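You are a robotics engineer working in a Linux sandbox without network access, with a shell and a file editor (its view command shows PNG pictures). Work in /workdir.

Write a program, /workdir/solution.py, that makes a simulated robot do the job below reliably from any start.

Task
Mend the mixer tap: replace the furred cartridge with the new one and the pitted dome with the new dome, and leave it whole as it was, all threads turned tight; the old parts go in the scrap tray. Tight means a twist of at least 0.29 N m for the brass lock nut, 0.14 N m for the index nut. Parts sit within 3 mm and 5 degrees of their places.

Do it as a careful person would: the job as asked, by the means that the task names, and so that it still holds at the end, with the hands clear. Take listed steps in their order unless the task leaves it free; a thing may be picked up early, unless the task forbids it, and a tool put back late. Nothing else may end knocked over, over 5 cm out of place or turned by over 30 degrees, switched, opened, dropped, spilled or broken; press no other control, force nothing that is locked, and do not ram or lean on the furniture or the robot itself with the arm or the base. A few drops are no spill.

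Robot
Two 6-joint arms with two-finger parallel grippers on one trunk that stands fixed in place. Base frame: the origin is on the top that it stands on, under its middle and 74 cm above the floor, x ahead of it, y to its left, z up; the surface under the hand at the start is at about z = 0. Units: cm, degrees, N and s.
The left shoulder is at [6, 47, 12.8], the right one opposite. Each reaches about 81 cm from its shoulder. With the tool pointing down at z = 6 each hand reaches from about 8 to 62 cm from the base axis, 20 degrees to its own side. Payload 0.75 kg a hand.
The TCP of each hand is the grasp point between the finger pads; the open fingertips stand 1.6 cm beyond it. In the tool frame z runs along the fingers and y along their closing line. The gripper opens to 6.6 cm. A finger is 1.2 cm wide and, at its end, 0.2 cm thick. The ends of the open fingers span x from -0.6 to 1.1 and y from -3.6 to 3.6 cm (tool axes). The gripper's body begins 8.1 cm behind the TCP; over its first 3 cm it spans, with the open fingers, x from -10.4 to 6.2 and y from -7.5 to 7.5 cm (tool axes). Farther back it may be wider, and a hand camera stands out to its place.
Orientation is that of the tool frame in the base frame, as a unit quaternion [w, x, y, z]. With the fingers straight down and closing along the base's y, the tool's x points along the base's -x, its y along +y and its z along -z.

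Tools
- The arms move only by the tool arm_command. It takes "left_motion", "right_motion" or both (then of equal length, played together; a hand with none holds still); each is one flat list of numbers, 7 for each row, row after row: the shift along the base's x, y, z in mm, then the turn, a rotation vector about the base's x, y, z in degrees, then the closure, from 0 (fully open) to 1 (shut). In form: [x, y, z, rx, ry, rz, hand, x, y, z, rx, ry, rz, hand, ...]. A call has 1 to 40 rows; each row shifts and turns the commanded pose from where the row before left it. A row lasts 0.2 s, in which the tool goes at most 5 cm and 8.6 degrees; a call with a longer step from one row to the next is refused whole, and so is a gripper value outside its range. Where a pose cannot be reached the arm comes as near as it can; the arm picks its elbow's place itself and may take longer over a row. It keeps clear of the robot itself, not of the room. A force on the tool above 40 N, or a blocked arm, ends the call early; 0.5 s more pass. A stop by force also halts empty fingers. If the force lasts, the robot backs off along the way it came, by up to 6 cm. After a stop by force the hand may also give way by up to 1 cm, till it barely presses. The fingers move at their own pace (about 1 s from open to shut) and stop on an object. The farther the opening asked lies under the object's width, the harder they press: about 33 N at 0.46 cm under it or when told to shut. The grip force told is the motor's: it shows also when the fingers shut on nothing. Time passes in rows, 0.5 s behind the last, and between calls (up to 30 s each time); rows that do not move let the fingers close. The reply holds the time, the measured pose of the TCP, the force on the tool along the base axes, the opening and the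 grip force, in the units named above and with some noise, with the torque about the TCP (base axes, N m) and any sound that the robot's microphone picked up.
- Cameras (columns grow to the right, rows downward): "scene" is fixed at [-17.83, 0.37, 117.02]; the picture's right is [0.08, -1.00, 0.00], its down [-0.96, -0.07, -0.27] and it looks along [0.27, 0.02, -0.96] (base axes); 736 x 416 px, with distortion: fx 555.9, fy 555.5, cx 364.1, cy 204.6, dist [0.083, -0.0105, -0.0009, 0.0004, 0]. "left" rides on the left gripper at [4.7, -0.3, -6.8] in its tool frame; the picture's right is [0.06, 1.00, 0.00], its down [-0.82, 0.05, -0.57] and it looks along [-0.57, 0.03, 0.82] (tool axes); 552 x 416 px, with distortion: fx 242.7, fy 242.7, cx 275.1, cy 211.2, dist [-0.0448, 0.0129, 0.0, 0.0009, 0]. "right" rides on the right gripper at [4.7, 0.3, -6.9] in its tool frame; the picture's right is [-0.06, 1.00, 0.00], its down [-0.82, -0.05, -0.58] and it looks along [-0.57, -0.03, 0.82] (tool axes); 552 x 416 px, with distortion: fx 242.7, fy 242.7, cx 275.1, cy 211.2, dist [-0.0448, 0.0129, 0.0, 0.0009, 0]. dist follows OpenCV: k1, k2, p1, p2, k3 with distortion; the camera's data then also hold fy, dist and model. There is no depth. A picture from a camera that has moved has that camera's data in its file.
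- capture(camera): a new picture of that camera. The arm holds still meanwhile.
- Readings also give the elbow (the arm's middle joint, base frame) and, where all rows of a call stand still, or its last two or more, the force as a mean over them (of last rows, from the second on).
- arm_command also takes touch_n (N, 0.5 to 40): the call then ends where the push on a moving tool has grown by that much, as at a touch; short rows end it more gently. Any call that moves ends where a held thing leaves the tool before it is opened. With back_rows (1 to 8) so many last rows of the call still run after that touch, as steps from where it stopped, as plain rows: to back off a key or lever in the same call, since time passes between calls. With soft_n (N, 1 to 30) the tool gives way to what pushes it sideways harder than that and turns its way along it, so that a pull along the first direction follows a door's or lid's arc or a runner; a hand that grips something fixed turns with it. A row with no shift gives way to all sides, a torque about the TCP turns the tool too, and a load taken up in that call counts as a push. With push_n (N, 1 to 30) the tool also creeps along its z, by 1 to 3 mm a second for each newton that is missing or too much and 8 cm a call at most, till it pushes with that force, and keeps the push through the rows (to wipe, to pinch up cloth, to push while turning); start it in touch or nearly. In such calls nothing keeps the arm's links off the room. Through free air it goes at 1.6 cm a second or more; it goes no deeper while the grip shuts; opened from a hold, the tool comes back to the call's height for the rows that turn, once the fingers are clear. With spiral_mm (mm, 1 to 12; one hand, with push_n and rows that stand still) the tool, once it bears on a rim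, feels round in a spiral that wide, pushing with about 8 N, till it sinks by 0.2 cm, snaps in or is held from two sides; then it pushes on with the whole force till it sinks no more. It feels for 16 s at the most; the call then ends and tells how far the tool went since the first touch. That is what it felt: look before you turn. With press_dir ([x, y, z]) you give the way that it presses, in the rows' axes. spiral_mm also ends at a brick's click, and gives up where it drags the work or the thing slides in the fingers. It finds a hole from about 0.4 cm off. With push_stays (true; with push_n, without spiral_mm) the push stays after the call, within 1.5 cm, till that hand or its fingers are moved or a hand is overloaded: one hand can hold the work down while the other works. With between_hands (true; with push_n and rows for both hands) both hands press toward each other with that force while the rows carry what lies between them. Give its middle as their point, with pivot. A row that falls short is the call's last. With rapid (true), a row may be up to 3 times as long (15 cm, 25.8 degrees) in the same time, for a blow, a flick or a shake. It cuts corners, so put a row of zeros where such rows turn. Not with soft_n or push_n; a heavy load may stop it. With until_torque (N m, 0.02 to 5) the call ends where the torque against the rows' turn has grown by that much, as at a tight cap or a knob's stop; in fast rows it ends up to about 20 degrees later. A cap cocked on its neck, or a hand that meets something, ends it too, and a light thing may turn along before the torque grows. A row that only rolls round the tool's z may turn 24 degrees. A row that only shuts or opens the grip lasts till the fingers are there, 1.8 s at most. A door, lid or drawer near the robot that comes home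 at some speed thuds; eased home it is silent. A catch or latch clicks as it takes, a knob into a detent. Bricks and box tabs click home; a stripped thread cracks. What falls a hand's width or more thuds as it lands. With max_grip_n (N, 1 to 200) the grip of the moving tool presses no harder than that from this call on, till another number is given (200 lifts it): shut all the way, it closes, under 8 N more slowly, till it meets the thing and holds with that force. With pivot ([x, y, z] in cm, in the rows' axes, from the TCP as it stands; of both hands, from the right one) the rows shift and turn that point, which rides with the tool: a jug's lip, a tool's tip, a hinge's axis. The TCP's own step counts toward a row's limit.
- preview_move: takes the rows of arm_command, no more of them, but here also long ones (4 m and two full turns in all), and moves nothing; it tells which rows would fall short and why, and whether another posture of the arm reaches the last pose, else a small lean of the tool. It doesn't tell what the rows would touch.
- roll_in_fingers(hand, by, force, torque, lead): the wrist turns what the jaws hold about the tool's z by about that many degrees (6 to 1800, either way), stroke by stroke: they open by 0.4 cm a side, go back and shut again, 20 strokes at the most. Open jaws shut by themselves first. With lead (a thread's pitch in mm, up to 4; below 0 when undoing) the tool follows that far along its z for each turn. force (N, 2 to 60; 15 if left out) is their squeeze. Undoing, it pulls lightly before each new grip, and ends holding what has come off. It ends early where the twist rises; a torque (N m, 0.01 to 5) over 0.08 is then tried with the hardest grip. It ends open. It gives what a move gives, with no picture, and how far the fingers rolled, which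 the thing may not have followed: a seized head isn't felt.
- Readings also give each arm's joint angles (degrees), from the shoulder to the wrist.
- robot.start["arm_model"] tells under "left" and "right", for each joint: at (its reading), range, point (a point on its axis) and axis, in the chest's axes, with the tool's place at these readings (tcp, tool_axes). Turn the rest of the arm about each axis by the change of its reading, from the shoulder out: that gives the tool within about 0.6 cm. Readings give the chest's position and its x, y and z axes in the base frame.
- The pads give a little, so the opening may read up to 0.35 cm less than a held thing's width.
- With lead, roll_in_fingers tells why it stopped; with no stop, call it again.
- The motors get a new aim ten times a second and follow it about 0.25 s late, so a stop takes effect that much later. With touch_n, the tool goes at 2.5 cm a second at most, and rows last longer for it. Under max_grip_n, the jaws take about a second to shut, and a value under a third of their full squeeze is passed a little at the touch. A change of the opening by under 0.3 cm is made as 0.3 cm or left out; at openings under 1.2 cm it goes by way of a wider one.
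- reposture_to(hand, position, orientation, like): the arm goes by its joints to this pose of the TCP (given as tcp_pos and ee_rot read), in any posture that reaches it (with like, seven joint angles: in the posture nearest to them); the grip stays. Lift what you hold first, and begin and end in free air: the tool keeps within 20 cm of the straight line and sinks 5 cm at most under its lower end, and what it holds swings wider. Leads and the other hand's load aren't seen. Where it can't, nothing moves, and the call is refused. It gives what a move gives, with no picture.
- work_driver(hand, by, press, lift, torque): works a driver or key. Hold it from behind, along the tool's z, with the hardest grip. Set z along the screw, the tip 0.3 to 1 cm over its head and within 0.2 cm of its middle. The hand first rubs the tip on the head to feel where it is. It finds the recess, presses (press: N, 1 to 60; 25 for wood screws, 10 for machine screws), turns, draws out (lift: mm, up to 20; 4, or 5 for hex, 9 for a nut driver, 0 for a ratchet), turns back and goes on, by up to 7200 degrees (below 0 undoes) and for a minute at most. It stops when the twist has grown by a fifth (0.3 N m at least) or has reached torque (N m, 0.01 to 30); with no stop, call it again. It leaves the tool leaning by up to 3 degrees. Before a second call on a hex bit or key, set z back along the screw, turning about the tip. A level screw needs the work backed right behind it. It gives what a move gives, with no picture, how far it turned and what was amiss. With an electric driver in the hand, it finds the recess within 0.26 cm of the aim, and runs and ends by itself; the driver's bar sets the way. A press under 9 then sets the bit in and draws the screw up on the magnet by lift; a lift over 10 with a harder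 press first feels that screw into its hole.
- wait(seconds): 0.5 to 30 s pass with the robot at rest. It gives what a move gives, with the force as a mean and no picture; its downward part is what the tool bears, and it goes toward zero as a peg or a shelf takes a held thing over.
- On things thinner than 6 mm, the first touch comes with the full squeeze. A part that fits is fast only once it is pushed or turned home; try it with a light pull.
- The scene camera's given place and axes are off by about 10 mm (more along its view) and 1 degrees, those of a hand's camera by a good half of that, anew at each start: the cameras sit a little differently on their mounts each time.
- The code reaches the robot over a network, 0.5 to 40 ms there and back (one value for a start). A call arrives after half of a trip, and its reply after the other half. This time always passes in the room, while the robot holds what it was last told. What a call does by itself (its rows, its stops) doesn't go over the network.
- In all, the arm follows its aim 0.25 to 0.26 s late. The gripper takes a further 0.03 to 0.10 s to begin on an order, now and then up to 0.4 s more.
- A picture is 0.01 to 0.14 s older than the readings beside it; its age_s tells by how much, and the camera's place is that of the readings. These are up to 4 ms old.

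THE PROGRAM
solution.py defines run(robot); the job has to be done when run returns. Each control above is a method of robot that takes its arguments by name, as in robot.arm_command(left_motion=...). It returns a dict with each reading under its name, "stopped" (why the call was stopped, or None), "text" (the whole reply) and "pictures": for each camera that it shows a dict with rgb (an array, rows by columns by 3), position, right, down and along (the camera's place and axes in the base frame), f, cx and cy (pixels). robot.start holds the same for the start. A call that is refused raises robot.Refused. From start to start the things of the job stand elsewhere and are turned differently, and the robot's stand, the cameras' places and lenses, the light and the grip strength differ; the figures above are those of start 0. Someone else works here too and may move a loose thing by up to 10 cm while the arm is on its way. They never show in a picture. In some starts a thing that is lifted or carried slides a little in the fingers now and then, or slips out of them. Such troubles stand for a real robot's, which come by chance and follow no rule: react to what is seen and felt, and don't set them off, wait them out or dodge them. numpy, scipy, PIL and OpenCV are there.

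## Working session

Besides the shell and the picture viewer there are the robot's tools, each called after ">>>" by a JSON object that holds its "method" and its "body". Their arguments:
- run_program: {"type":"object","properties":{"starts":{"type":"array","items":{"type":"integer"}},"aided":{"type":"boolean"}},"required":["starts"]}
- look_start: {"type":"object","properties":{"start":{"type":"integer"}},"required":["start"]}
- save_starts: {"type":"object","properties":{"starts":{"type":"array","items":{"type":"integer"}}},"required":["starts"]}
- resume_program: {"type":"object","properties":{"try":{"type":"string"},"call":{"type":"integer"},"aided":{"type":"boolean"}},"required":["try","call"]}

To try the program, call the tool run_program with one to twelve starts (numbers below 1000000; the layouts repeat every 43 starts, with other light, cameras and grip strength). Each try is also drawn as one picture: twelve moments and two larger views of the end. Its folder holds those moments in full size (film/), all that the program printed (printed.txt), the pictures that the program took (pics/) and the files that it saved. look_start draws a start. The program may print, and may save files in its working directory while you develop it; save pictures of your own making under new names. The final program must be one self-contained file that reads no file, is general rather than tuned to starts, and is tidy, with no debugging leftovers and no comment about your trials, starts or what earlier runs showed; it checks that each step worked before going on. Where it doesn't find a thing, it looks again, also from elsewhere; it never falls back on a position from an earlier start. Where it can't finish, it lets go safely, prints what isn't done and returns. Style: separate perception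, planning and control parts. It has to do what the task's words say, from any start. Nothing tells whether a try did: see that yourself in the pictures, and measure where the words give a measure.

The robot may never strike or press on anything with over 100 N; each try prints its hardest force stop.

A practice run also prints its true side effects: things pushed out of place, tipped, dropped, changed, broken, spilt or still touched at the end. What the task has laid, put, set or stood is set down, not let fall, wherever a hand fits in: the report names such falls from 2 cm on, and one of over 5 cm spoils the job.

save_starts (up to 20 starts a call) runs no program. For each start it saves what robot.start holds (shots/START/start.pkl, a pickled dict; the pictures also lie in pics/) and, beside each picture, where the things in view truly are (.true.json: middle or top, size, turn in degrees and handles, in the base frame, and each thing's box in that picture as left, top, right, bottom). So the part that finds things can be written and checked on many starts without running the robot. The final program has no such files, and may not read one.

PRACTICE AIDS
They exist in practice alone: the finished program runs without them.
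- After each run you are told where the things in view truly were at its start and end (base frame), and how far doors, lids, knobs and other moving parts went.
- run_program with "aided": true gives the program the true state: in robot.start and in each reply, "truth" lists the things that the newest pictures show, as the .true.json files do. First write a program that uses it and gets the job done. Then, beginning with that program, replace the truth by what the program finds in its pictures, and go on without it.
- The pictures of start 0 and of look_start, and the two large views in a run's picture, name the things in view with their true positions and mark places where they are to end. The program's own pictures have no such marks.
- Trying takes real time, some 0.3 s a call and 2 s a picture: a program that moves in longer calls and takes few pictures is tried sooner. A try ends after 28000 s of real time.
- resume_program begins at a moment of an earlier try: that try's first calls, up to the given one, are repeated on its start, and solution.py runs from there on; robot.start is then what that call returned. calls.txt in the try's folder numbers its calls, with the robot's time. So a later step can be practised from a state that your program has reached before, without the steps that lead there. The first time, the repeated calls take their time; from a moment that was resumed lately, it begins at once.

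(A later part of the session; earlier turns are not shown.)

>>> {"method": "run_program", "body": {"starts": [142,173,185,195,153,154,155,156,157,158,159,160], "aided": true}}

```text
start 142: the program ran to its end; ended at 1495 s after 1246 calls; force stops 0; side effects: none; picture: runs/050_start142/film.png
truly, at the start (base frame, cm): new cartridge middle [32.0, 10.9, 5.0], turned 52.0 degrees; new dome middle [18.8, -0.1, 2.2], turned -117.0 degrees; tap lever middle [32.3, -2.0, 19.0], turned -150.0 degrees; index nut middle [34.0, -5.0, 20.5], turned -150.0 degrees; pitted dome middle [34.0, -5.0, 15.1], turned -150.0 degrees; mixer scrap top [40.9, -22.5, 0.4], turned -82.0 degrees; tap leaflet middle [52.3, 33.4, 13.3], turned -110.0 degrees; scrap tray middle [40.9, -22.5, 1.3], turned -82.0 degrees; large float middle [15.0, -29.0, 1.3], turned -79.0 degrees
truly, at the end (base frame, cm): new cartridge middle [34.0, -5.0, 15.6], turned 67.0 degrees; new dome middle [34.0, -5.0, 15.1], turned 137.0 degrees; brass lock nut middle [34.0, -5.0, 14.7], turned -164.0 degrees; tap lever middle [32.3, -2.0, 19.0], turned -151.0 degrees; index nut middle [34.0, -5.0, 20.5], turned -72.0 degrees; furred cartridge middle [37.5, -19.8, 5.4], turned 159.0 degrees; pitted dome middle [43.3, -24.3, 2.6], turned -155.0 degrees; mixer scrap top [40.9, -22.5, 0.4], turned -82.0 degrees; tap leaflet middle [52.3, 33.4, 13.3], turned -110.0 degrees; large float middle [15.0, -29.0, 1.3], turned -79.0 degrees
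The lock nut is tightened to about 0.51 N m.
The part left the fingers; trying again.
The index nut is tightened to about 0.29 N m.
The tap is mended.

start 173: the program ran to its end; ended at 1386 s after 1204 calls; force stops 0; side effects: none; picture: runs/050_start173/film.png
truly, at the start (base frame, cm): new cartridge middle [30.6, 12.4, 5.0], turned 169.0 degrees; new dome middle [37.1, -9.6, 2.2], turned -168.0 degrees; tap lever middle [22.3, 3.0, 19.0], turned -150.0 degrees; index nut middle [24.0, 0.0, 20.5], turned -150.0 degrees; pitted dome middle [24.0, 0.0, 15.1], turned -150.0 degrees; mixer scrap top [25.5, -28.1, 0.4], turned -77.0 degrees; tap leaflet middle [40.4, 41.1, 13.3], turned -85.0 degrees; scrap tray middle [25.5, -28.1, 1.3], turned -77.0 degrees; large float middle [5.0, -24.0, 1.3], turned -79.0 degrees
truly, at the end (base frame, cm): new cartridge middle [24.0, 0.0, 15.6], turned 169.0 degrees; new dome middle [24.0, -0.1, 15.1], turned -167.0 degrees; brass lock nut middle [24.0, 0.0, 14.7], turned -157.0 degrees; tap lever middle [22.3, 3.0, 19.0], turned -150.0 degrees; index nut middle [24.0, 0.0, 20.5], turned -67.0 degrees; furred cartridge middle [28.0, -24.2, 5.4], turned -165.0 degrees; pitted dome middle [23.9, -30.8, 2.6], turned -165.0 degrees; mixer scrap top [25.5, -28.1, 0.4], turned -77.0 degrees; tap leaflet middle [40.4, 41.1, 13.3], turned -85.0 degrees; scrap tray middle [25.5, -28.1, 1.3], turned -77.0 degrees; easing oil cap middle [66.0, -58.0, 15.2], turned -103.0 degrees
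The lock nut is tightened to about 0.52 N m.
The index nut is tightened to about 0.24 N m.
The tap is mended.

start 185: the program ran to its end; ended at 1518 s after 1254 calls; force stops 0; side effects: none; picture: runs/050_start185/film.png
truly, at the start (base frame, cm): new cartridge middle [32.0, 10.9, 5.0], turned 52.0 degrees; new dome middle [18.8, -0.1, 2.2], turned -117.0 degrees; tap lever middle [32.3, -2.0, 19.0], turned -150.0 degrees; index nut middle [34.0, -5.0, 20.5], turned -150.0 degrees; pitted dome middle [34.0, -5.0, 15.1], turned -150.0 degrees; mixer scrap top [40.9, -22.5, 0.4], turned -82.0 degrees; tap leaflet middle [52.3, 33.4, 13.3], turned -110.0 degrees; large float middle [15.0, -29.0, 1.3], turned -79.0 degrees; scrap tray middle [40.9, -22.5, 1.3], turned -82.0 degrees
truly, at the end (base frame, cm): new cartridge middle [34.0, -5.0, 15.6], turned 66.0 degrees; new dome middle [34.0, -5.1, 15.1], turned 137.0 degrees; brass lock nut middle [34.0, -5.0, 14.7], turned -144.0 degrees; tap lever middle [32.3, -2.0, 19.0], turned -150.0 degrees; index nut middle [34.0, -5.0, 20.5], turned -69.0 degrees; furred cartridge middle [37.3, -19.8, 5.4], turned 163.0 degrees; pitted dome middle [43.1, -24.2, 2.6], turned -152.0 degrees; mixer scrap top [40.9, -22.5, 0.4], turned -82.0 degrees; tap leaflet middle [52.3, 33.4, 13.3], turned -110.0 degrees; large float middle [15.0, -29.0, 1.3], turned -79.0 degrees; small float middle [7.0, -65.0, 1.1], turned -7.0 degrees
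The lock nut is tightened to about 0.53 N m.
The index nut is tightened to about 0.22 N m.
The tap is mended.

start 195: the program ran to its end; ended at 1618 s after 1386 calls; force stops 0; side effects: none; picture: runs/050_start195/film.png
truly, at the start (base frame, cm): new cartridge middle [29.8, -6.6, 5.0], turned -49.0 degrees; new dome middle [13.4, 13.9, 2.2], turned 172.0 degrees; tap lever middle [17.3, 3.0, 19.0], turned -150.0 degrees; index nut middle [19.0, 0.0, 20.5], turned -150.0 degrees; pitted dome middle [19.0, 0.0, 15.1], turned -150.0 degrees; mixer scrap top [26.6, -19.9, 0.4], turned -115.0 degrees; tap leaflet middle [43.9, 36.0, 13.3], turned -109.0 degrees; scrap tray middle [26.6, -19.9, 1.3], turned -115.0 degrees; large float middle [0.0, -24.0, 1.3], turned -79.0 degrees
truly, at the end (base frame, cm): new cartridge middle [19.0, 0.0, 15.6], turned -72.0 degrees; new dome middle [18.9, 0.1, 15.1], turned -174.0 degrees; brass lock nut middle [19.0, 0.0, 14.7], turned -177.0 degrees; tap lever middle [17.3, 3.0, 19.0], turned -150.0 degrees; index nut middle [19.0, 0.0, 20.5], turned -66.0 degrees; furred cartridge middle [25.0, -15.5, 5.4], turned -153.0 degrees; pitted dome middle [27.6, -22.5, 2.6], turned -106.0 degrees; mixer scrap top [26.6, -19.9, 0.4], turned -115.0 degrees; tap leaflet middle [43.9, 36.0, 13.3], turned -109.0 degrees; easing oil cap middle [61.0, -58.0, 15.2], turned -103.0 degrees; tap grease lid middle [59.0, -45.0, 4.2], turned -86.0 degrees; easing oil can middle [61.0, -58.0, 8.0], turned -103.0 degrees; tap grease tub middle [59.0, -45.0, 2.4], turned -86.0 degrees
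The lock nut is tightened to about 0.66 N m.
The lever is not where it was; trying again.
The index nut is tightened to about 0.26 N m.
The tap is mended.

start 153: the program ran to its end; ended at 1277 s after 1168 calls; force stops 0; side effects: none; picture: runs/050_start153/film.png
truly, at the start (base frame, cm): new cartridge middle [18.1, -18.4, 5.0], turned 56.0 degrees; new dome middle [27.1, -14.1, 2.2], turned -56.0 degrees; tap lever middle [17.3, -2.0, 19.0], turned -150.0 degrees; index nut middle [19.0, -5.0, 20.5], turned -150.0 degrees; pitted dome middle [19.0, -5.0, 15.1], turned -150.0 degrees; mixer scrap top [31.9, -27.1, 0.4], turned -91.0 degrees; scrap tray middle [31.9, -27.1, 1.3], turned -91.0 degrees; easing oil cap middle [61.0, -63.0, 15.2], turned -103.0 degrees; tap grease lid middle [59.0, -50.0, 4.2], turned -86.0 degrees; tap grease tub middle [59.0, -50.0, 2.4], turned -86.0 degrees; tap leaflet middle [49.7, 15.4, 13.3], turned -107.0 degrees
truly, at the end (base frame, cm): new dome middle [19.0, -5.0, 15.1], turned 79.0 degrees; tap lever middle [17.3, -2.0, 19.0], turned -150.0 degrees; index nut middle [19.0, -5.0, 20.5], turned -65.0 degrees; furred cartridge middle [28.6, -23.9, 5.4], turned -132.0 degrees; pitted dome middle [33.9, -29.2, 2.6], turned 180.0 degrees; mixer scrap top [31.9, -27.1, 0.4], turned -91.0 degrees; easing oil cap middle [61.0, -63.0, 15.2], turned -103.0 degrees; scrap tray middle [31.9, -27.1, 1.3], turned -91.0 degrees; tap grease lid middle [59.0, -50.0, 4.2], turned -86.0 degrees; tap leaflet middle [49.7, 15.4, 13.3], turned -107.0 degrees
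The part left the fingers; trying again.
The lock nut is tightened to about 0.53 N m.
The lever is not where it was; trying again.
The index nut is tightened to about 0.35 N m.
The tap is mended.

start 154: the program ran to its end; ended at 1261 s after 1166 calls; force stops 0; side effects: none; picture: runs/050_start154/film.png
truly, at the start (base frame, cm): new cartridge middle [11.3, -9.9, 5.0], turned -4.0 degrees; new dome middle [32.3, -18.5, 2.2], turned -163.0 degrees; tap lever middle [27.3, -2.0, 19.0], turned -150.0 degrees; index nut middle [29.0, -5.0, 20.5], turned -150.0 degrees; pitted dome middle [29.0, -5.0, 15.1], turned -150.0 degrees; mixer scrap top [28.7, -33.1, 0.4], turned -5.0 degrees; scrap tray middle [28.7, -33.1, 1.3], turned -5.0 degrees; large float middle [10.0, -29.0, 1.3], turned -79.0 degrees; tap leaflet middle [55.8, 25.7, 13.3], turned -91.0 degrees
truly, at the end (base frame, cm): new dome middle [29.0, -5.1, 15.1], turned -27.0 degrees; tap lever middle [27.4, -2.0, 19.0], turned -151.0 degrees; index nut middle [29.0, -5.0, 20.5], turned -74.0 degrees; furred cartridge middle [26.1, -29.5, 5.4], turned 150.0 degrees; pitted dome middle [30.9, -35.3, 2.6], turned -167.0 degrees; mixer scrap top [28.8, -33.1, 0.4], turned -5.0 degrees; scrap tray middle [28.8, -33.1, 1.3], turned -5.0 degrees; tap leaflet middle [55.8, 25.7, 13.3], turned -91.0 degrees; large float middle [10.0, -29.0, 1.3], turned -79.0 degrees
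The lock nut is tightened to about 0.63 N m.
The index nut is tightened to about 0.37 N m.
The tap is mended.

start 155: the program ran to its end; ended at 1192 s after 1139 calls; force stops 0; side effects: none; picture: runs/050_start155/film.png
truly, at the start (base frame, cm): new cartridge middle [9.0, 2.2, 5.0], turned -59.0 degrees; new dome middle [46.5, -3.9, 2.2], turned -150.0 degrees; tap lever middle [22.3, -2.0, 19.0], turned -150.0 degrees; index nut middle [24.0, -5.0, 20.5], turned -150.0 degrees; pitted dome middle [24.0, -5.0, 15.1], turned -150.0 degrees; mixer scrap top [21.0, -27.2, 0.4], turned -101.0 degrees; tap leaflet middle [40.4, 35.0, 13.3], turned -111.0 degrees; scrap tray middle [21.0, -27.2, 1.3], turned -101.0 degrees; large float middle [5.0, -29.0, 1.3], turned -79.0 degrees
truly, at the end (base frame, cm): new dome middle [24.0, -5.1, 15.1], turned -135.0 degrees; tap lever middle [22.3, -2.0, 19.0], turned -150.0 degrees; index nut middle [24.0, -5.0, 20.5], turned -69.0 degrees; furred cartridge middle [18.5, -23.7, 5.4], turned -136.0 degrees; pitted dome middle [23.1, -29.4, 2.6], turned 179.0 degrees; mixer scrap top [21.0, -27.2, 0.4], turned -101.0 degrees; tap leaflet middle [40.4, 35.0, 13.3], turned -111.0 degrees; scrap tray middle [21.0, -27.2, 1.3], turned -101.0 degrees; easing oil cap middle [66.0, -63.0, 15.2], turned -103.0 degrees
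The lock nut is tightened to about 0.54 N m.
The index nut is tightened to about 0.23 N m.
The tap is mended.

start 156: the program ran to its end; ended at 1329 s after 1208 calls; force stops 0; side effects: none; picture: runs/050_start156/film.png
truly, at the start (base frame, cm): new cartridge middle [9.4, -1.5, 5.0], turned -40.0 degrees; new dome middle [35.0, -2.3, 2.2], turned -8.0 degrees; tap lever middle [17.3, -2.0, 19.0], turned -150.0 degrees; index nut middle [19.0, -5.0, 20.5], turned -150.0 degrees; pitted dome middle [19.0, -5.0, 15.1], turned -150.0 degrees; mixer scrap top [21.9, -27.0, 0.4], turned -120.0 degrees; scrap tray middle [21.9, -27.0, 1.3], turned -120.0 degrees; tap leaflet middle [49.7, 26.3, 13.3], turned -91.0 degrees; tap grease lid middle [59.0, -50.0, 4.2], turned -86.0 degrees; easing oil cap middle [61.0, -63.0, 15.2], turned -103.0 degrees; tap grease tub middle [59.0, -50.0, 2.4], turned -86.0 degrees
truly, at the end (base frame, cm): new dome middle [19.1, -5.0, 15.1], turned 67.0 degrees; tap lever middle [17.2, -2.1, 19.0], turned -149.0 degrees; index nut middle [19.0, -5.0, 20.5], turned -64.0 degrees; furred cartridge middle [20.7, -22.9, 5.4], turned -166.0 degrees; pitted dome middle [22.9, -29.9, 2.6], turned 149.0 degrees; mixer scrap top [21.9, -27.0, 0.4], turned -120.0 degrees; tap leaflet middle [49.7, 26.3, 13.3], turned -91.0 degrees; easing oil cap middle [61.0, -63.0, 15.2], turned -103.0 degrees; scrap tray middle [21.9, -27.0, 1.3], turned -120.0 degrees; tap grease lid middle [59.0, -50.0, 4.2], turned -86.0 degrees
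The part left the fingers; trying again.
The part left the fingers; trying again.
The part left the fingers; trying again.
The lock nut is tightened to about 0.54 N m.
The index nut is tightened to about 0.34 N m.
The tap is mended.

start 157: the program ran to its end; ended at 1339 s after 1156 calls; force stops 0; side effects: none; picture: runs/050_start157/film.png
truly, at the start (base frame, cm): new cartridge middle [10.8, 5.9, 5.0], turned -105.0 degrees; new dome middle [13.1, -10.2, 2.2], turned -142.0 degrees; tap lever middle [22.3, 3.0, 19.0], turned -150.0 degrees; index nut middle [24.0, 0.0, 20.5], turned -150.0 degrees; pitted dome middle [24.0, 0.0, 15.1], turned -150.0 degrees; mixer scrap top [36.7, -24.3, 0.4], turned -64.0 degrees; tap leaflet middle [46.2, 30.4, 13.3], turned -82.0 degrees; scrap tray middle [36.7, -24.3, 1.3], turned -64.0 degrees; large float middle [5.0, -24.0, 1.3], turned -79.0 degrees
truly, at the end (base frame, cm): new dome middle [24.0, 0.0, 15.1], turned -69.0 degrees; tap lever middle [22.3, 3.0, 19.0], turned -151.0 degrees; index nut middle [24.0, 0.0, 20.5], turned -67.0 degrees; furred cartridge middle [32.5, -22.9, 5.4], turned 179.0 degrees; pitted dome middle [39.4, -25.3, 2.6], turned -150.0 degrees; mixer scrap top [36.7, -24.3, 0.4], turned -64.0 degrees; tap leaflet middle [46.2, 30.4, 13.3], turned -82.0 degrees; scrap tray middle [36.7, -24.3, 1.3], turned -64.0 degrees; easing oil cap middle [66.0, -58.0, 15.2], turned -103.0 degrees
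The lock nut is tightened to about 0.54 N m.
The index nut is tightened to about 0.37 N m.
The tap is mended.

start 158: the program ran to its end; ended at 1303 s after 1190 calls; force stops 0; side effects: none; picture: runs/050_start158/film.png
truly, at the start (base frame, cm): new cartridge middle [9.2, 4.0, 5.0], turned -66.0 degrees; new dome middle [28.1, -11.6, 2.2], turned 166.0 degrees; tap lever middle [17.3, 3.0, 19.0], turned -150.0 degrees; index nut middle [19.0, 0.0, 20.5], turned -150.0 degrees; pitted dome middle [19.0, 0.0, 15.1], turned -150.0 degrees; mixer scrap top [14.0, -26.3, 0.4], turned -114.0 degrees; tap leaflet middle [51.3, 29.3, 13.3], turned -101.0 degrees; scrap tray middle [14.0, -26.3, 1.3], turned -114.0 degrees; tap grease lid middle [59.0, -45.0, 4.2], turned -86.0 degrees
truly, at the end (base frame, cm): new dome middle [19.0, 0.1, 15.1], turned -119.0 degrees; tap lever middle [17.3, 3.0, 19.0], turned -151.0 degrees; index nut middle [19.0, 0.0, 20.5], turned -61.0 degrees; furred cartridge middle [12.3, -22.4, 5.4], turned -149.0 degrees; pitted dome middle [15.2, -29.2, 2.6], turned -120.0 degrees; mixer scrap top [14.0, -26.3, 0.4], turned -114.0 degrees; tap leaflet middle [51.3, 29.3, 13.3], turned -101.0 degrees; easing oil cap middle [61.0, -58.0, 15.2], turned -103.0 degrees; tap grease lid middle [59.0, -45.0, 4.2], turned -86.0 degrees; scrap tray middle [14.0, -26.3, 1.3], turned -114.0 degrees; easing oil can middle [61.0, -58.0, 8.0], turned -103.0 degrees; tap grease tub middle [59.0, -45.0, 2.4], turned -86.0 degrees
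The lock nut is tightened to about 0.55 N m.
The index nut is tightened to about 0.35 N m.
The tap is mended.

start 159: the program ran to its end; ended at 1169 s after 1102 calls; force stops 0; side effects: none; picture: runs/050_start159/film.png
truly, at the start (base frame, cm): new cartridge middle [19.9, -14.3, 5.0], turned 93.0 degrees; new dome middle [5.6, -13.8, 2.2], turned 48.0 degrees; tap lever middle [22.3, -2.0, 19.0], turned -150.0 degrees; index nut middle [24.0, -5.0, 20.5], turned -150.0 degrees; pitted dome middle [24.0, -5.0, 15.1], turned -150.0 degrees; mixer scrap top [37.9, -22.0, 0.4], turned 127.0 degrees; tap leaflet middle [39.1, 26.1, 13.3], turned -89.0 degrees; scrap tray middle [37.9, -22.0, 1.3], turned 127.0 degrees; large float middle [5.0, -29.0, 1.3], turned -79.0 degrees
truly, at the end (base frame, cm): new dome middle [24.0, -5.1, 15.1], turned 32.0 degrees; tap lever middle [22.3, -2.0, 19.0], turned -150.0 degrees; index nut middle [24.0, -5.0, 20.5], turned -82.0 degrees; furred cartridge middle [33.3, -21.6, 5.4], turned 179.0 degrees; pitted dome middle [40.8, -22.5, 2.6], turned -135.0 degrees; mixer scrap top [37.9, -22.0, 0.4], turned 127.0 degrees; tap leaflet middle [39.1, 26.1, 13.3], turned -89.0 degrees; easing oil cap middle [66.0, -63.0, 15.2], turned -103.0 degrees; scrap tray middle [37.9, -22.0, 1.3], turned 127.0 degrees
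The lock nut is tightened to about 0.58 N m.
The index nut is tightened to about 0.23 N m.
The tap is mended.

start 160: the program ran to its end; ended at 1221 s after 1110 calls; force stops 0; side effects: none; picture: runs/050_start160/film.png
truly, at the start (base frame, cm): new cartridge middle [9.6, -2.8, 5.0], turned -43.0 degrees; new dome middle [19.6, -4.3, 2.2], turned 163.0 degrees; tap lever middle [27.3, -2.0, 19.0], turned -150.0 degrees; index nut middle [29.0, -5.0, 20.5], turned -150.0 degrees; pitted dome middle [29.0, -5.0, 15.1], turned -150.0 degrees; mixer scrap top [38.2, -35.4, 0.4], turned -96.0 degrees; scrap tray middle [38.2, -35.4, 1.3], turned -96.0 degrees; large float middle [10.0, -29.0, 1.3], turned -79.0 degrees; tap leaflet middle [55.2, 26.4, 13.3], turned -77.0 degrees
truly, at the end (base frame, cm): new dome middle [29.0, -4.9, 15.1], turned -152.0 degrees; tap lever middle [27.3, -2.1, 19.0], turned -150.0 degrees; index nut middle [29.0, -5.0, 20.5], turned -72.0 degrees; furred cartridge middle [35.3, -31.8, 5.4], turned 149.0 degrees; pitted dome middle [40.1, -37.5, 2.6], turned 105.0 degrees; mixer scrap top [38.2, -35.4, 0.4], turned -96.0 degrees; scrap tray middle [38.2, -35.4, 1.3], turned -96.0 degrees; tap leaflet middle [55.2, 26.4, 13.3], turned -77.0 degrees; large float middle [10.0, -29.0, 1.3], turned -79.0 degrees
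The lock nut is tightened to about 0.63 N m.
The index nut is tightened to about 0.24 N m.
The tap is mended.
```

```bash
cd /workdir/dev && ls -la && wc -l p*.py && cat mk.sh dev.sh && awk 'length>120{print FILENAME": "FNR": "length}' p*.py
```

```text
total 35500
drwxr-xr-x  4 agent agent     4096 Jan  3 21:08 .
drwxr-xr-x 15 agent agent     4096 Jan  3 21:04 ..
-rwxr-xr-x  1 agent agent      174 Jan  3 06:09 G
-rwxr-xr-x  1 agent agent       74 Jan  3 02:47 L
-rwxr-xr-x  1 agent agent      140 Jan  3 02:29 M
drwxr-xr-x  2 agent agent     4096 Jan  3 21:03 __pycache__
-rw-r--r--  1 agent agent     2517 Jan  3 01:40 base.py
-rw-r--r--  1 agent agent     1408 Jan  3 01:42 cam.py
-rwxr-xr-x  1 agent agent      263 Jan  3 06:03 dev.sh
-rw-r--r--  1 agent agent     2012 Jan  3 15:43 e.py
-rw-r--r--  1 agent agent     7093 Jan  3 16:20 e1.py
-rw-r--r--  1 agent agent     4317 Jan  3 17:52 e2.py
-rw-r--r--  1 agent agent     2337 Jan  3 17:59 e3.py
-rw-r--r--  1 agent agent     8218 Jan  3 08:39 e34.py
-rw-r--r--  1 agent agent     6559 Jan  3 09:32 e36.py
-rw-r--r--  1 agent agent     6597 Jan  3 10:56 e39.py
-rw-r--r--  1 agent agent     1442 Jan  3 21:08 e4.py
-rw-r--r--  1 agent agent    23855 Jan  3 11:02 e40.py
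-rw-r--r--  1 agent agent    11956 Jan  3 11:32 e41.py
-rw-r--r--  1 agent agent     9396 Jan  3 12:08 e42.py
-rw-r--r--  1 agent agent     1801 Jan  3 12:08 e43.py
-rw-r--r--  1 agent agent     1574 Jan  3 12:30 e44.py
-rw-r--r--  1 agent agent     3743 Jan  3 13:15 e45.py
-rw-r--r--  1 agent agent      867 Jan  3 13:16 e46.py
-rw-r--r--  1 agent agent     9700 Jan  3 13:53 e47.py
-rw-r--r--  1 agent agent      439 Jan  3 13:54 e48.py
-rw-r--r--  1 agent agent      941 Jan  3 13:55 e49.py
-rw-r--r--  1 agent agent     5206 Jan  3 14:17 e50.py
-rw-r--r--  1 agent agent      267 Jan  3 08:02 ed.py
-rw-r--r--  1 agent agent     4567 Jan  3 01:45 fing.py
-rw-r--r--  1 agent agent      792 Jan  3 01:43 kin.py
-rw-r--r--  1 agent agent     1142 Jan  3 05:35 lay.py
-rw-r--r--  1 agent agent     3555 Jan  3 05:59 lib.py
-rw-r--r--  1 agent agent      629 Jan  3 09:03 lv.py
-rwxr-xr-x  1 agent agent       93 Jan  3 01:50 mk.sh
-rw-r--r--  1 agent agent      609 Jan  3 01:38 mont.py
-rw-r--r--  1 agent agent    10291 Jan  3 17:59 p0_geometry.py
-rw-r--r--  1 agent agent    33680 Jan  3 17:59 p1_see.py
-rw-r--r--  1 agent agent    20236 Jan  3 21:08 p2_plan.py
-rw-r--r--  1 agent agent    10895 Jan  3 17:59 p3_arm.py
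-rw-r--r--  1 agent agent    19742 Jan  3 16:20 p4_hand.py
-rw-r--r--  1 agent agent    19771 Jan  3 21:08 p5_job.py
-rw-r--r--  1 agent agent      973 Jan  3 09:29 pv.py
-rw-r--r--  1 agent agent      795 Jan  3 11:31 pz.py
-rw-r--r--  1 agent agent   333250 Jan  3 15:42 q.pkl
-rw-r--r--  1 agent agent     1331 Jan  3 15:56 q.py
-rw-r--r--  1 agent agent      697 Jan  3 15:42 q2.py
-rw-r--r--  1 agent agent      904 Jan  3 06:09 rl.py
-rw-r--r--  1 agent agent     1292 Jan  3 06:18 see.py
-rw-r--r--  1 agent agent     2622 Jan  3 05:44 study.py
-rw-r--r--  1 agent agent     1082 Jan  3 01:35 summ.py
-rw-r--r--  1 agent agent      848 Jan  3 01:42 t1.py
-rw-r--r--  1 agent agent     1144 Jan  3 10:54 t10.py
-rw-r--r--  1 agent agent      699 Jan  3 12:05 t11.py
-rw-r--r--  1 agent agent      691 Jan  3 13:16 t12.py
-rw-r--r--  1 agent agent     1058 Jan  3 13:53 t13.py
-rw-r--r--  1 agent agent      812 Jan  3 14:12 t14.py
-rw-r--r--  1 agent agent      769 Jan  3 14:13 t15.py
-rw-r--r--  1 agent agent      589 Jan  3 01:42 t2.py
-rw-r--r--  1 agent agent     3197 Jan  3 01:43 t3.py
-rw-r--r--  1 agent agent      437 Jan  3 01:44 t4.py
-rw-r--r--  1 agent agent      605 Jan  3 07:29 t5.py
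-rw-r--r--  1 agent agent     2675 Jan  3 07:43 t6.py
-rw-r--r--  1 agent agent    46653 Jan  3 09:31 t7.out
-rw-r--r--  1 agent agent     1644 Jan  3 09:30 t7.py
-rw-r--r--  1 agent agent      738 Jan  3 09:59 t8.py
-rw-r--r--  1 agent agent      740 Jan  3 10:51 t9.py
-rw-r--r--  1 agent agent      938 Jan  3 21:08 t_l13.py
-rw-r--r--  1 agent agent      878 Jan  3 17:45 t_tall.py
-rw-r--r--  1 agent agent     2734 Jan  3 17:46 t_tall2.py
-rw-r--r--  1 agent agent     1772 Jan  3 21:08 t_tall3.py
-rw-r--r--  1 agent agent 35448626 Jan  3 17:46 tall.pkl
drwxr-xr-x  2 agent agent     4096 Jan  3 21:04 view
-rw-r--r--  1 agent agent    13615 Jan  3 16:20 x_dev.py
-rw-r--r--  1 agent agent    11659 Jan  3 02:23 x_early.py
-rw-r--r--  1 agent agent     1672 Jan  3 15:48 x_exp.py
-rw-r--r--  1 agent agent      659 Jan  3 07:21 x_p.py
-rw-r--r--  1 agent agent     4819 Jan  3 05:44 x_probe.py
-rw-r--r--  1 agent agent      316 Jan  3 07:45 x_q.py
-rw-r--r--  1 agent agent      416 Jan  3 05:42 x_run.py
   271 p0_geometry.py
   630 p1_see.py
   373 p2_plan.py
   239 p3_arm.py
   414 p4_hand.py
   428 p5_job.py
    18 pv.py
    14 pz.py
  2387 total
#!/bin/bash
cd /workdir/dev; cat "$@" > ../solution.py; python3 -m py_compile ../solution.py
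#!/bin/bash
cd /workdir/dev; cat p0_geometry.py p1_see.py p2_plan.py p3_arm.py p4_hand.py p5_job.py x_dev.py > ../solution.py; [ -n "$1" ] && echo "$1" >> ../solution.py; python3 -m py_compile ../solution.py; python3 -m pyflakes ../solution.py 2>/dev/null | head
p0_geometry.py: 262: 121
p1_see.py: 113: 123
p1_see.py: 134: 131
p1_see.py: 206: 124
p1_see.py: 232: 122
p1_see.py: 384: 126
p1_see.py: 456: 121
p1_see.py: 463: 125
p1_see.py: 511: 124
p1_see.py: 576: 129
p1_see.py: 596: 125
p2_plan.py: 64: 121
p2_plan.py: 173: 121
p2_plan.py: 283: 125
p2_plan.py: 299: 121
p2_plan.py: 319: 124
p2_plan.py: 328: 127
p5_job.py: 187: 127
pv.py: 16: 122
pz.py: 12: 156
```

```bash
cd /workdir/dev && cat p0_geometry.py
```

```text
"""Mend the mixer tap: new cartridge, new dome, threads tight, old parts in the scrap tray.

Lengths are in cm and angles in degrees. The file has four parts: geometry, perception,
planning and control; the job itself is at the end.
"""
import itertools
from collections import namedtuple

import cv2
import numpy as np
from scipy.optimize import least_squares
from scipy.spatial import cKDTree
from scipy.spatial.transform import Rotation


class Trouble(Exception):
    """A step did not work."""


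class Stopped(Trouble):
    """The robot ended a move early."""


# ======================================================================================
# Geometry
# ======================================================================================

UP = np.array([0.0, 0.0, 1.0])
FINGERS_DOWN = np.diag([-1.0, 1.0, -1.0])
MAX_OPENING = 6.6


def turn(rotvec):
    """Rotation matrix of a rotation vector in degrees."""
    return cv2.Rodrigues(np.radians(np.asarray(rotvec, float)))[0]


def rotvec_of(matrix):
    return Rotation.from_matrix(matrix).as_rotvec(degrees=True)


def unit(vector):
    return vector / np.linalg.norm(vector, axis=-1, keepdims=True)


def wrap(angle):
    return (angle + 180.0) % 360.0 - 180.0


def heading(vector):
    return float(np.degrees(np.arctan2(vector[1], vector[0])))


def level(angle):
    """Level unit vector with this heading."""
    return np.array([np.cos(np.radians(angle)), np.sin(np.radians(angle)), 0.0])


def at_height(point, z):
    return np.array([point[0], point[1], z], float)


def nearest_rotation(matrix):
    u, _, vt = np.linalg.svd(matrix)
    return u @ vt


class Pose(namedtuple("Pose", "p R")):
    """A frame: its origin and its axes (columns)."""

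    def __matmul__(self, other):
        return Pose(self.p + self.R @ other.p, self.R @ other.R)

    def inverse(self):
        return Pose(-self.R.T @ self.p, self.R.T)

    def to_world(self, points):
        return np.asarray(points, float) @ self.R.T + self.p

    def to_local(self, points):
        return (np.asarray(points, float) - self.p) @ self.R

    def shifted(self, shift):
        return Pose(self.p + shift, self.R)


def hand_pose(point, yaw, pitch=0.0):
    """Fingers down, the camera looking toward `yaw`; `pitch` swings the fingers that way."""
    return Pose(np.array(point, float), turn(UP * yaw) @ turn([0, -pitch, 0]) @ FINGERS_DOWN)


def leans(pose):
    """Whether a part at this pose is clearly off the upright."""
    return pose.R[2, 2] < np.cos(np.radians(5.0))


def on_side(pose):
    return abs(pose.R[2, 2]) < 0.5


def by_ends(hold):
    """Whether the fingers close along the axis of a part that has this pose in the hand."""
    return abs(hold.R[1, 2]) > 0.7


def yaw_of(pose):
    return heading(pose.R[:, 1]) - 90.0


class Chain:
    """Kinematics of one arm, from the robot's own description; both arms count their angles alike."""

    JOINTS = [0, 1, 3, 4, 5, 6]
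    STRAIGHT_ELBOW, BENT_ELBOW, STRAIGHT_WRIST = 14.0, 26.0, 12.0

    def __init__(self, start, side):
        self.side = side
        model = start["arm_model"][side]
        chest = np.array(start["chest position"], float)
        mirror = np.sign(model["axis"][0][2])
        self.signs = np.array([mirror, 1, 1, mirror, 1, mirror])
        self.zero = np.array(model["at"])[self.JOINTS] * self.signs
        self.limits = np.sort(np.array(model["range"])[self.JOINTS] * self.signs[:, None])
        self.points = np.array(model["point"])[self.JOINTS] + chest
        self.axes = unit(np.array(model["axis"])[self.JOINTS]) * self.signs[:, None]
        across = unit(np.cross(self.axes[5], model["tool_axes"][0]))
        tcp = self.points[5] + self.axes[5] * (self.axes[5] @ (model["tcp"] + chest - self.points[5]))
        self.tool = Pose(tcp, np.c_[np.cross(across, self.axes[5]), across, self.axes[5]])
        self.shifted = np.zeros(3)

    @property
    def shoulder(self):
        return self.points[1]

    def shift(self, by):
        """Have the arm stand elsewhere than the robot's own readings take it to."""
        self.points, self.tool, self.shifted = self.points + by, self.tool.shifted(by), self.shifted + by

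    def links(self, q):
        """The tool's pose, and a point on and the direction of each joint's axis."""
        frame, points, axes = Pose(np.zeros(3), np.eye(3)), [], []
        for point, axis, angle in zip(self.points, self.axes, q - self.zero):
            points.append(frame.to_world(point))
            axes.append(frame.R @ axis)
            rotation = turn(axis * angle)
            frame = frame @ Pose(point - rotation @ point, rotation)
        return frame @ self.tool, np.array(points), np.array(axes)

    def forward(self, q):
        return self.links(q)[0]

    def inverse(self, goal, seed):
        """Joint angles near `seed` that put the tool at `goal`, or None."""
        q, lever = np.array(seed, float), 20.0
        for _ in range(40):
            pose, points, axes = self.links(q)
            error = np.r_[goal.p - pose.p, np.radians(rotvec_of(goal.R @ pose.R.T)) * lever]
            if np.linalg.norm(error) < 1e-3:
                return q
            jacobian = np.r_[np.cross(axes, pose.p - points).T, axes.T * lever]
            step = np.degrees(np.linalg.solve(jacobian.T @ jacobian + 0.05 * np.eye(6), jacobian.T @ error))
            q += step * min(1.0, 20.0 / np.abs(step).max())
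        return None

    def joints_in(self, reply):
        """The joint readings of a reply, refined by its finer reading of the tool's place."""
        q = np.array(reply[self.side + "_joint angles"])[self.JOINTS] * self.signs
        pose, points, axes = self.links(q)
        jacobian = np.radians(np.cross(axes, pose.p - points).T)
        gap = reply[self.side + "_tcp_pos"] + self.shifted - pose.p
        return q + jacobian.T @ np.linalg.solve(jacobian @ jacobian.T + 0.02 * np.eye(3), gap)


class Lens:
    def __init__(self, picture):
        self.matrix = np.array([[picture["f"], 0, picture["cx"]],
                                [0, picture.get("fy", picture["f"]), picture["cy"]], [0, 0, 1.0]])
        self.dist = np.array(picture.get("dist", np.zeros(5)), float)
        self.f = float(picture["f"])

    def project(self, points):
        """Pixels of points given in the camera's frame."""
        depth = np.maximum(points[..., 2], 0.3)
        x, y = points[..., 0] / depth, points[..., 1] / depth
        k1, k2, p1, p2, k3 = self.dist
        r2 = np.minimum(x * x + y * y, 3.0)
        gain = 1 + r2 * (k1 + r2 * (k2 + r2 * k3))
        u = x * gain + 2 * p1 * x * y + p2 * (r2 + 2 * x * x)
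        v = y * gain + p1 * (r2 + 2 * y * y) + 2 * p2 * x * y
        return np.stack([u * self.matrix[0, 0] + self.matrix[0, 2], v * self.matrix[1, 1] + self.matrix[1, 2]], -1)

    def rays(self, pixels):
        flat = cv2.undistortPoints(np.array(pixels, float).reshape(-1, 1, 2), self.matrix, self.dist).reshape(-1, 2)
        return np.c_[flat, np.ones(len(flat))]


def given_pose(picture):
    axes = np.array([picture["right"], picture["down"], picture["along"]], float).T
    return Pose(np.array(picture["position"], float), nearest_rotation(axes))


class ArmModel:
    """An arm with the errors of its joint readings and of its camera's mount put right."""

    def __init__(self, start, side):
        self.chain = Chain(start, side)
        picture = start["pictures"][side]
        self.lens = Lens(picture)
        self.given_mount = self.chain.forward(self.chain.joints_in(start)).inverse() @ given_pose(picture)
        self.errors = np.zeros(12)

    @property
    def offsets(self):
        return self.errors[:6]

    def mount(self, errors=None):
        errors = self.errors if errors is None else errors
        return Pose(self.given_mount.p + errors[6:9], self.given_mount.R @ turn(errors[9:12]))

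    def tool(self, q, errors=None):
        return self.chain.forward(q + (self.errors if errors is None else errors)[:6])

    def camera(self, q, errors=None):
        return self.tool(q, errors) @ self.mount(errors)

    def allows(self, q):
        low, high = self.chain.limits.T
        bent = q[2] >= Chain.STRAIGHT_ELBOW and q[4] >= Chain.STRAIGHT_WRIST
        return bent and bool(np.all((q > low + 2) & (q < high - 1.5)))

    def joints_for(self, goal):
        """The joint readings at which the tool is at `goal`, or None."""
        swing = heading(goal.p - self.chain.shoulder)
        q = self.chain.inverse(goal, [swing, 15, 75, 0, 85, wrap(swing - yaw_of(goal))])
        if q is None:
            return None
        q = wrap(q - self.offsets)
        return q if self.allows(q) else None

    def reaching(self, pose, bend=0.0):
        """`pose` with the fingers swung outward as far as it takes to reach it, or None.

        If that can be done, the elbow is to be bent by at least `bend` there."""
        axis = level(heading(pose.p - self.chain.shoulder) - 90)
        reached = None
        for lean in range(0, 51, 5):
            option = Pose(pose.p, turn(axis * lean) @ pose.R)
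            q = self.joints_for(option)
            if q is not None and q[2] >= bend:
                return option
            if q is not None:
                reached = reached or option
        return reached

    def line(self, q, goal, step):
        """Joint readings along the straight way from `q` to `goal`, or None."""
        end = self.joints_for(goal)
        if end is None:
            return None
        first, last = (self.tool(np.r_[joints[:5], 0.0]) for joints in (q, end))
        swing = rotvec_of(last.R @ first.R.T)
        count = int(max(np.linalg.norm(last.p - first.p) / step, (np.linalg.norm(swing) + abs(end[5] - q[5])) / 7.5)) + 1
        path, seed = [], np.r_[q[:5], 0.0] + self.offsets
        for share in np.arange(1, count + 1) / count:
            seed = self.chain.inverse(Pose(first.p + (last.p - first.p) * share, turn(swing * share) @ first.R), seed)
            if seed is None:
                return None
            path.append(np.r_[(seed - self.offsets)[:5], q[5] + (end[5] - q[5]) * share])
        low, high = self.chain.limits.T
        smooth = np.abs(np.diff([q, *path, end], axis=0)).max() < 30
        return path if smooth and np.all((low < path) & (path < high)) else None
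```

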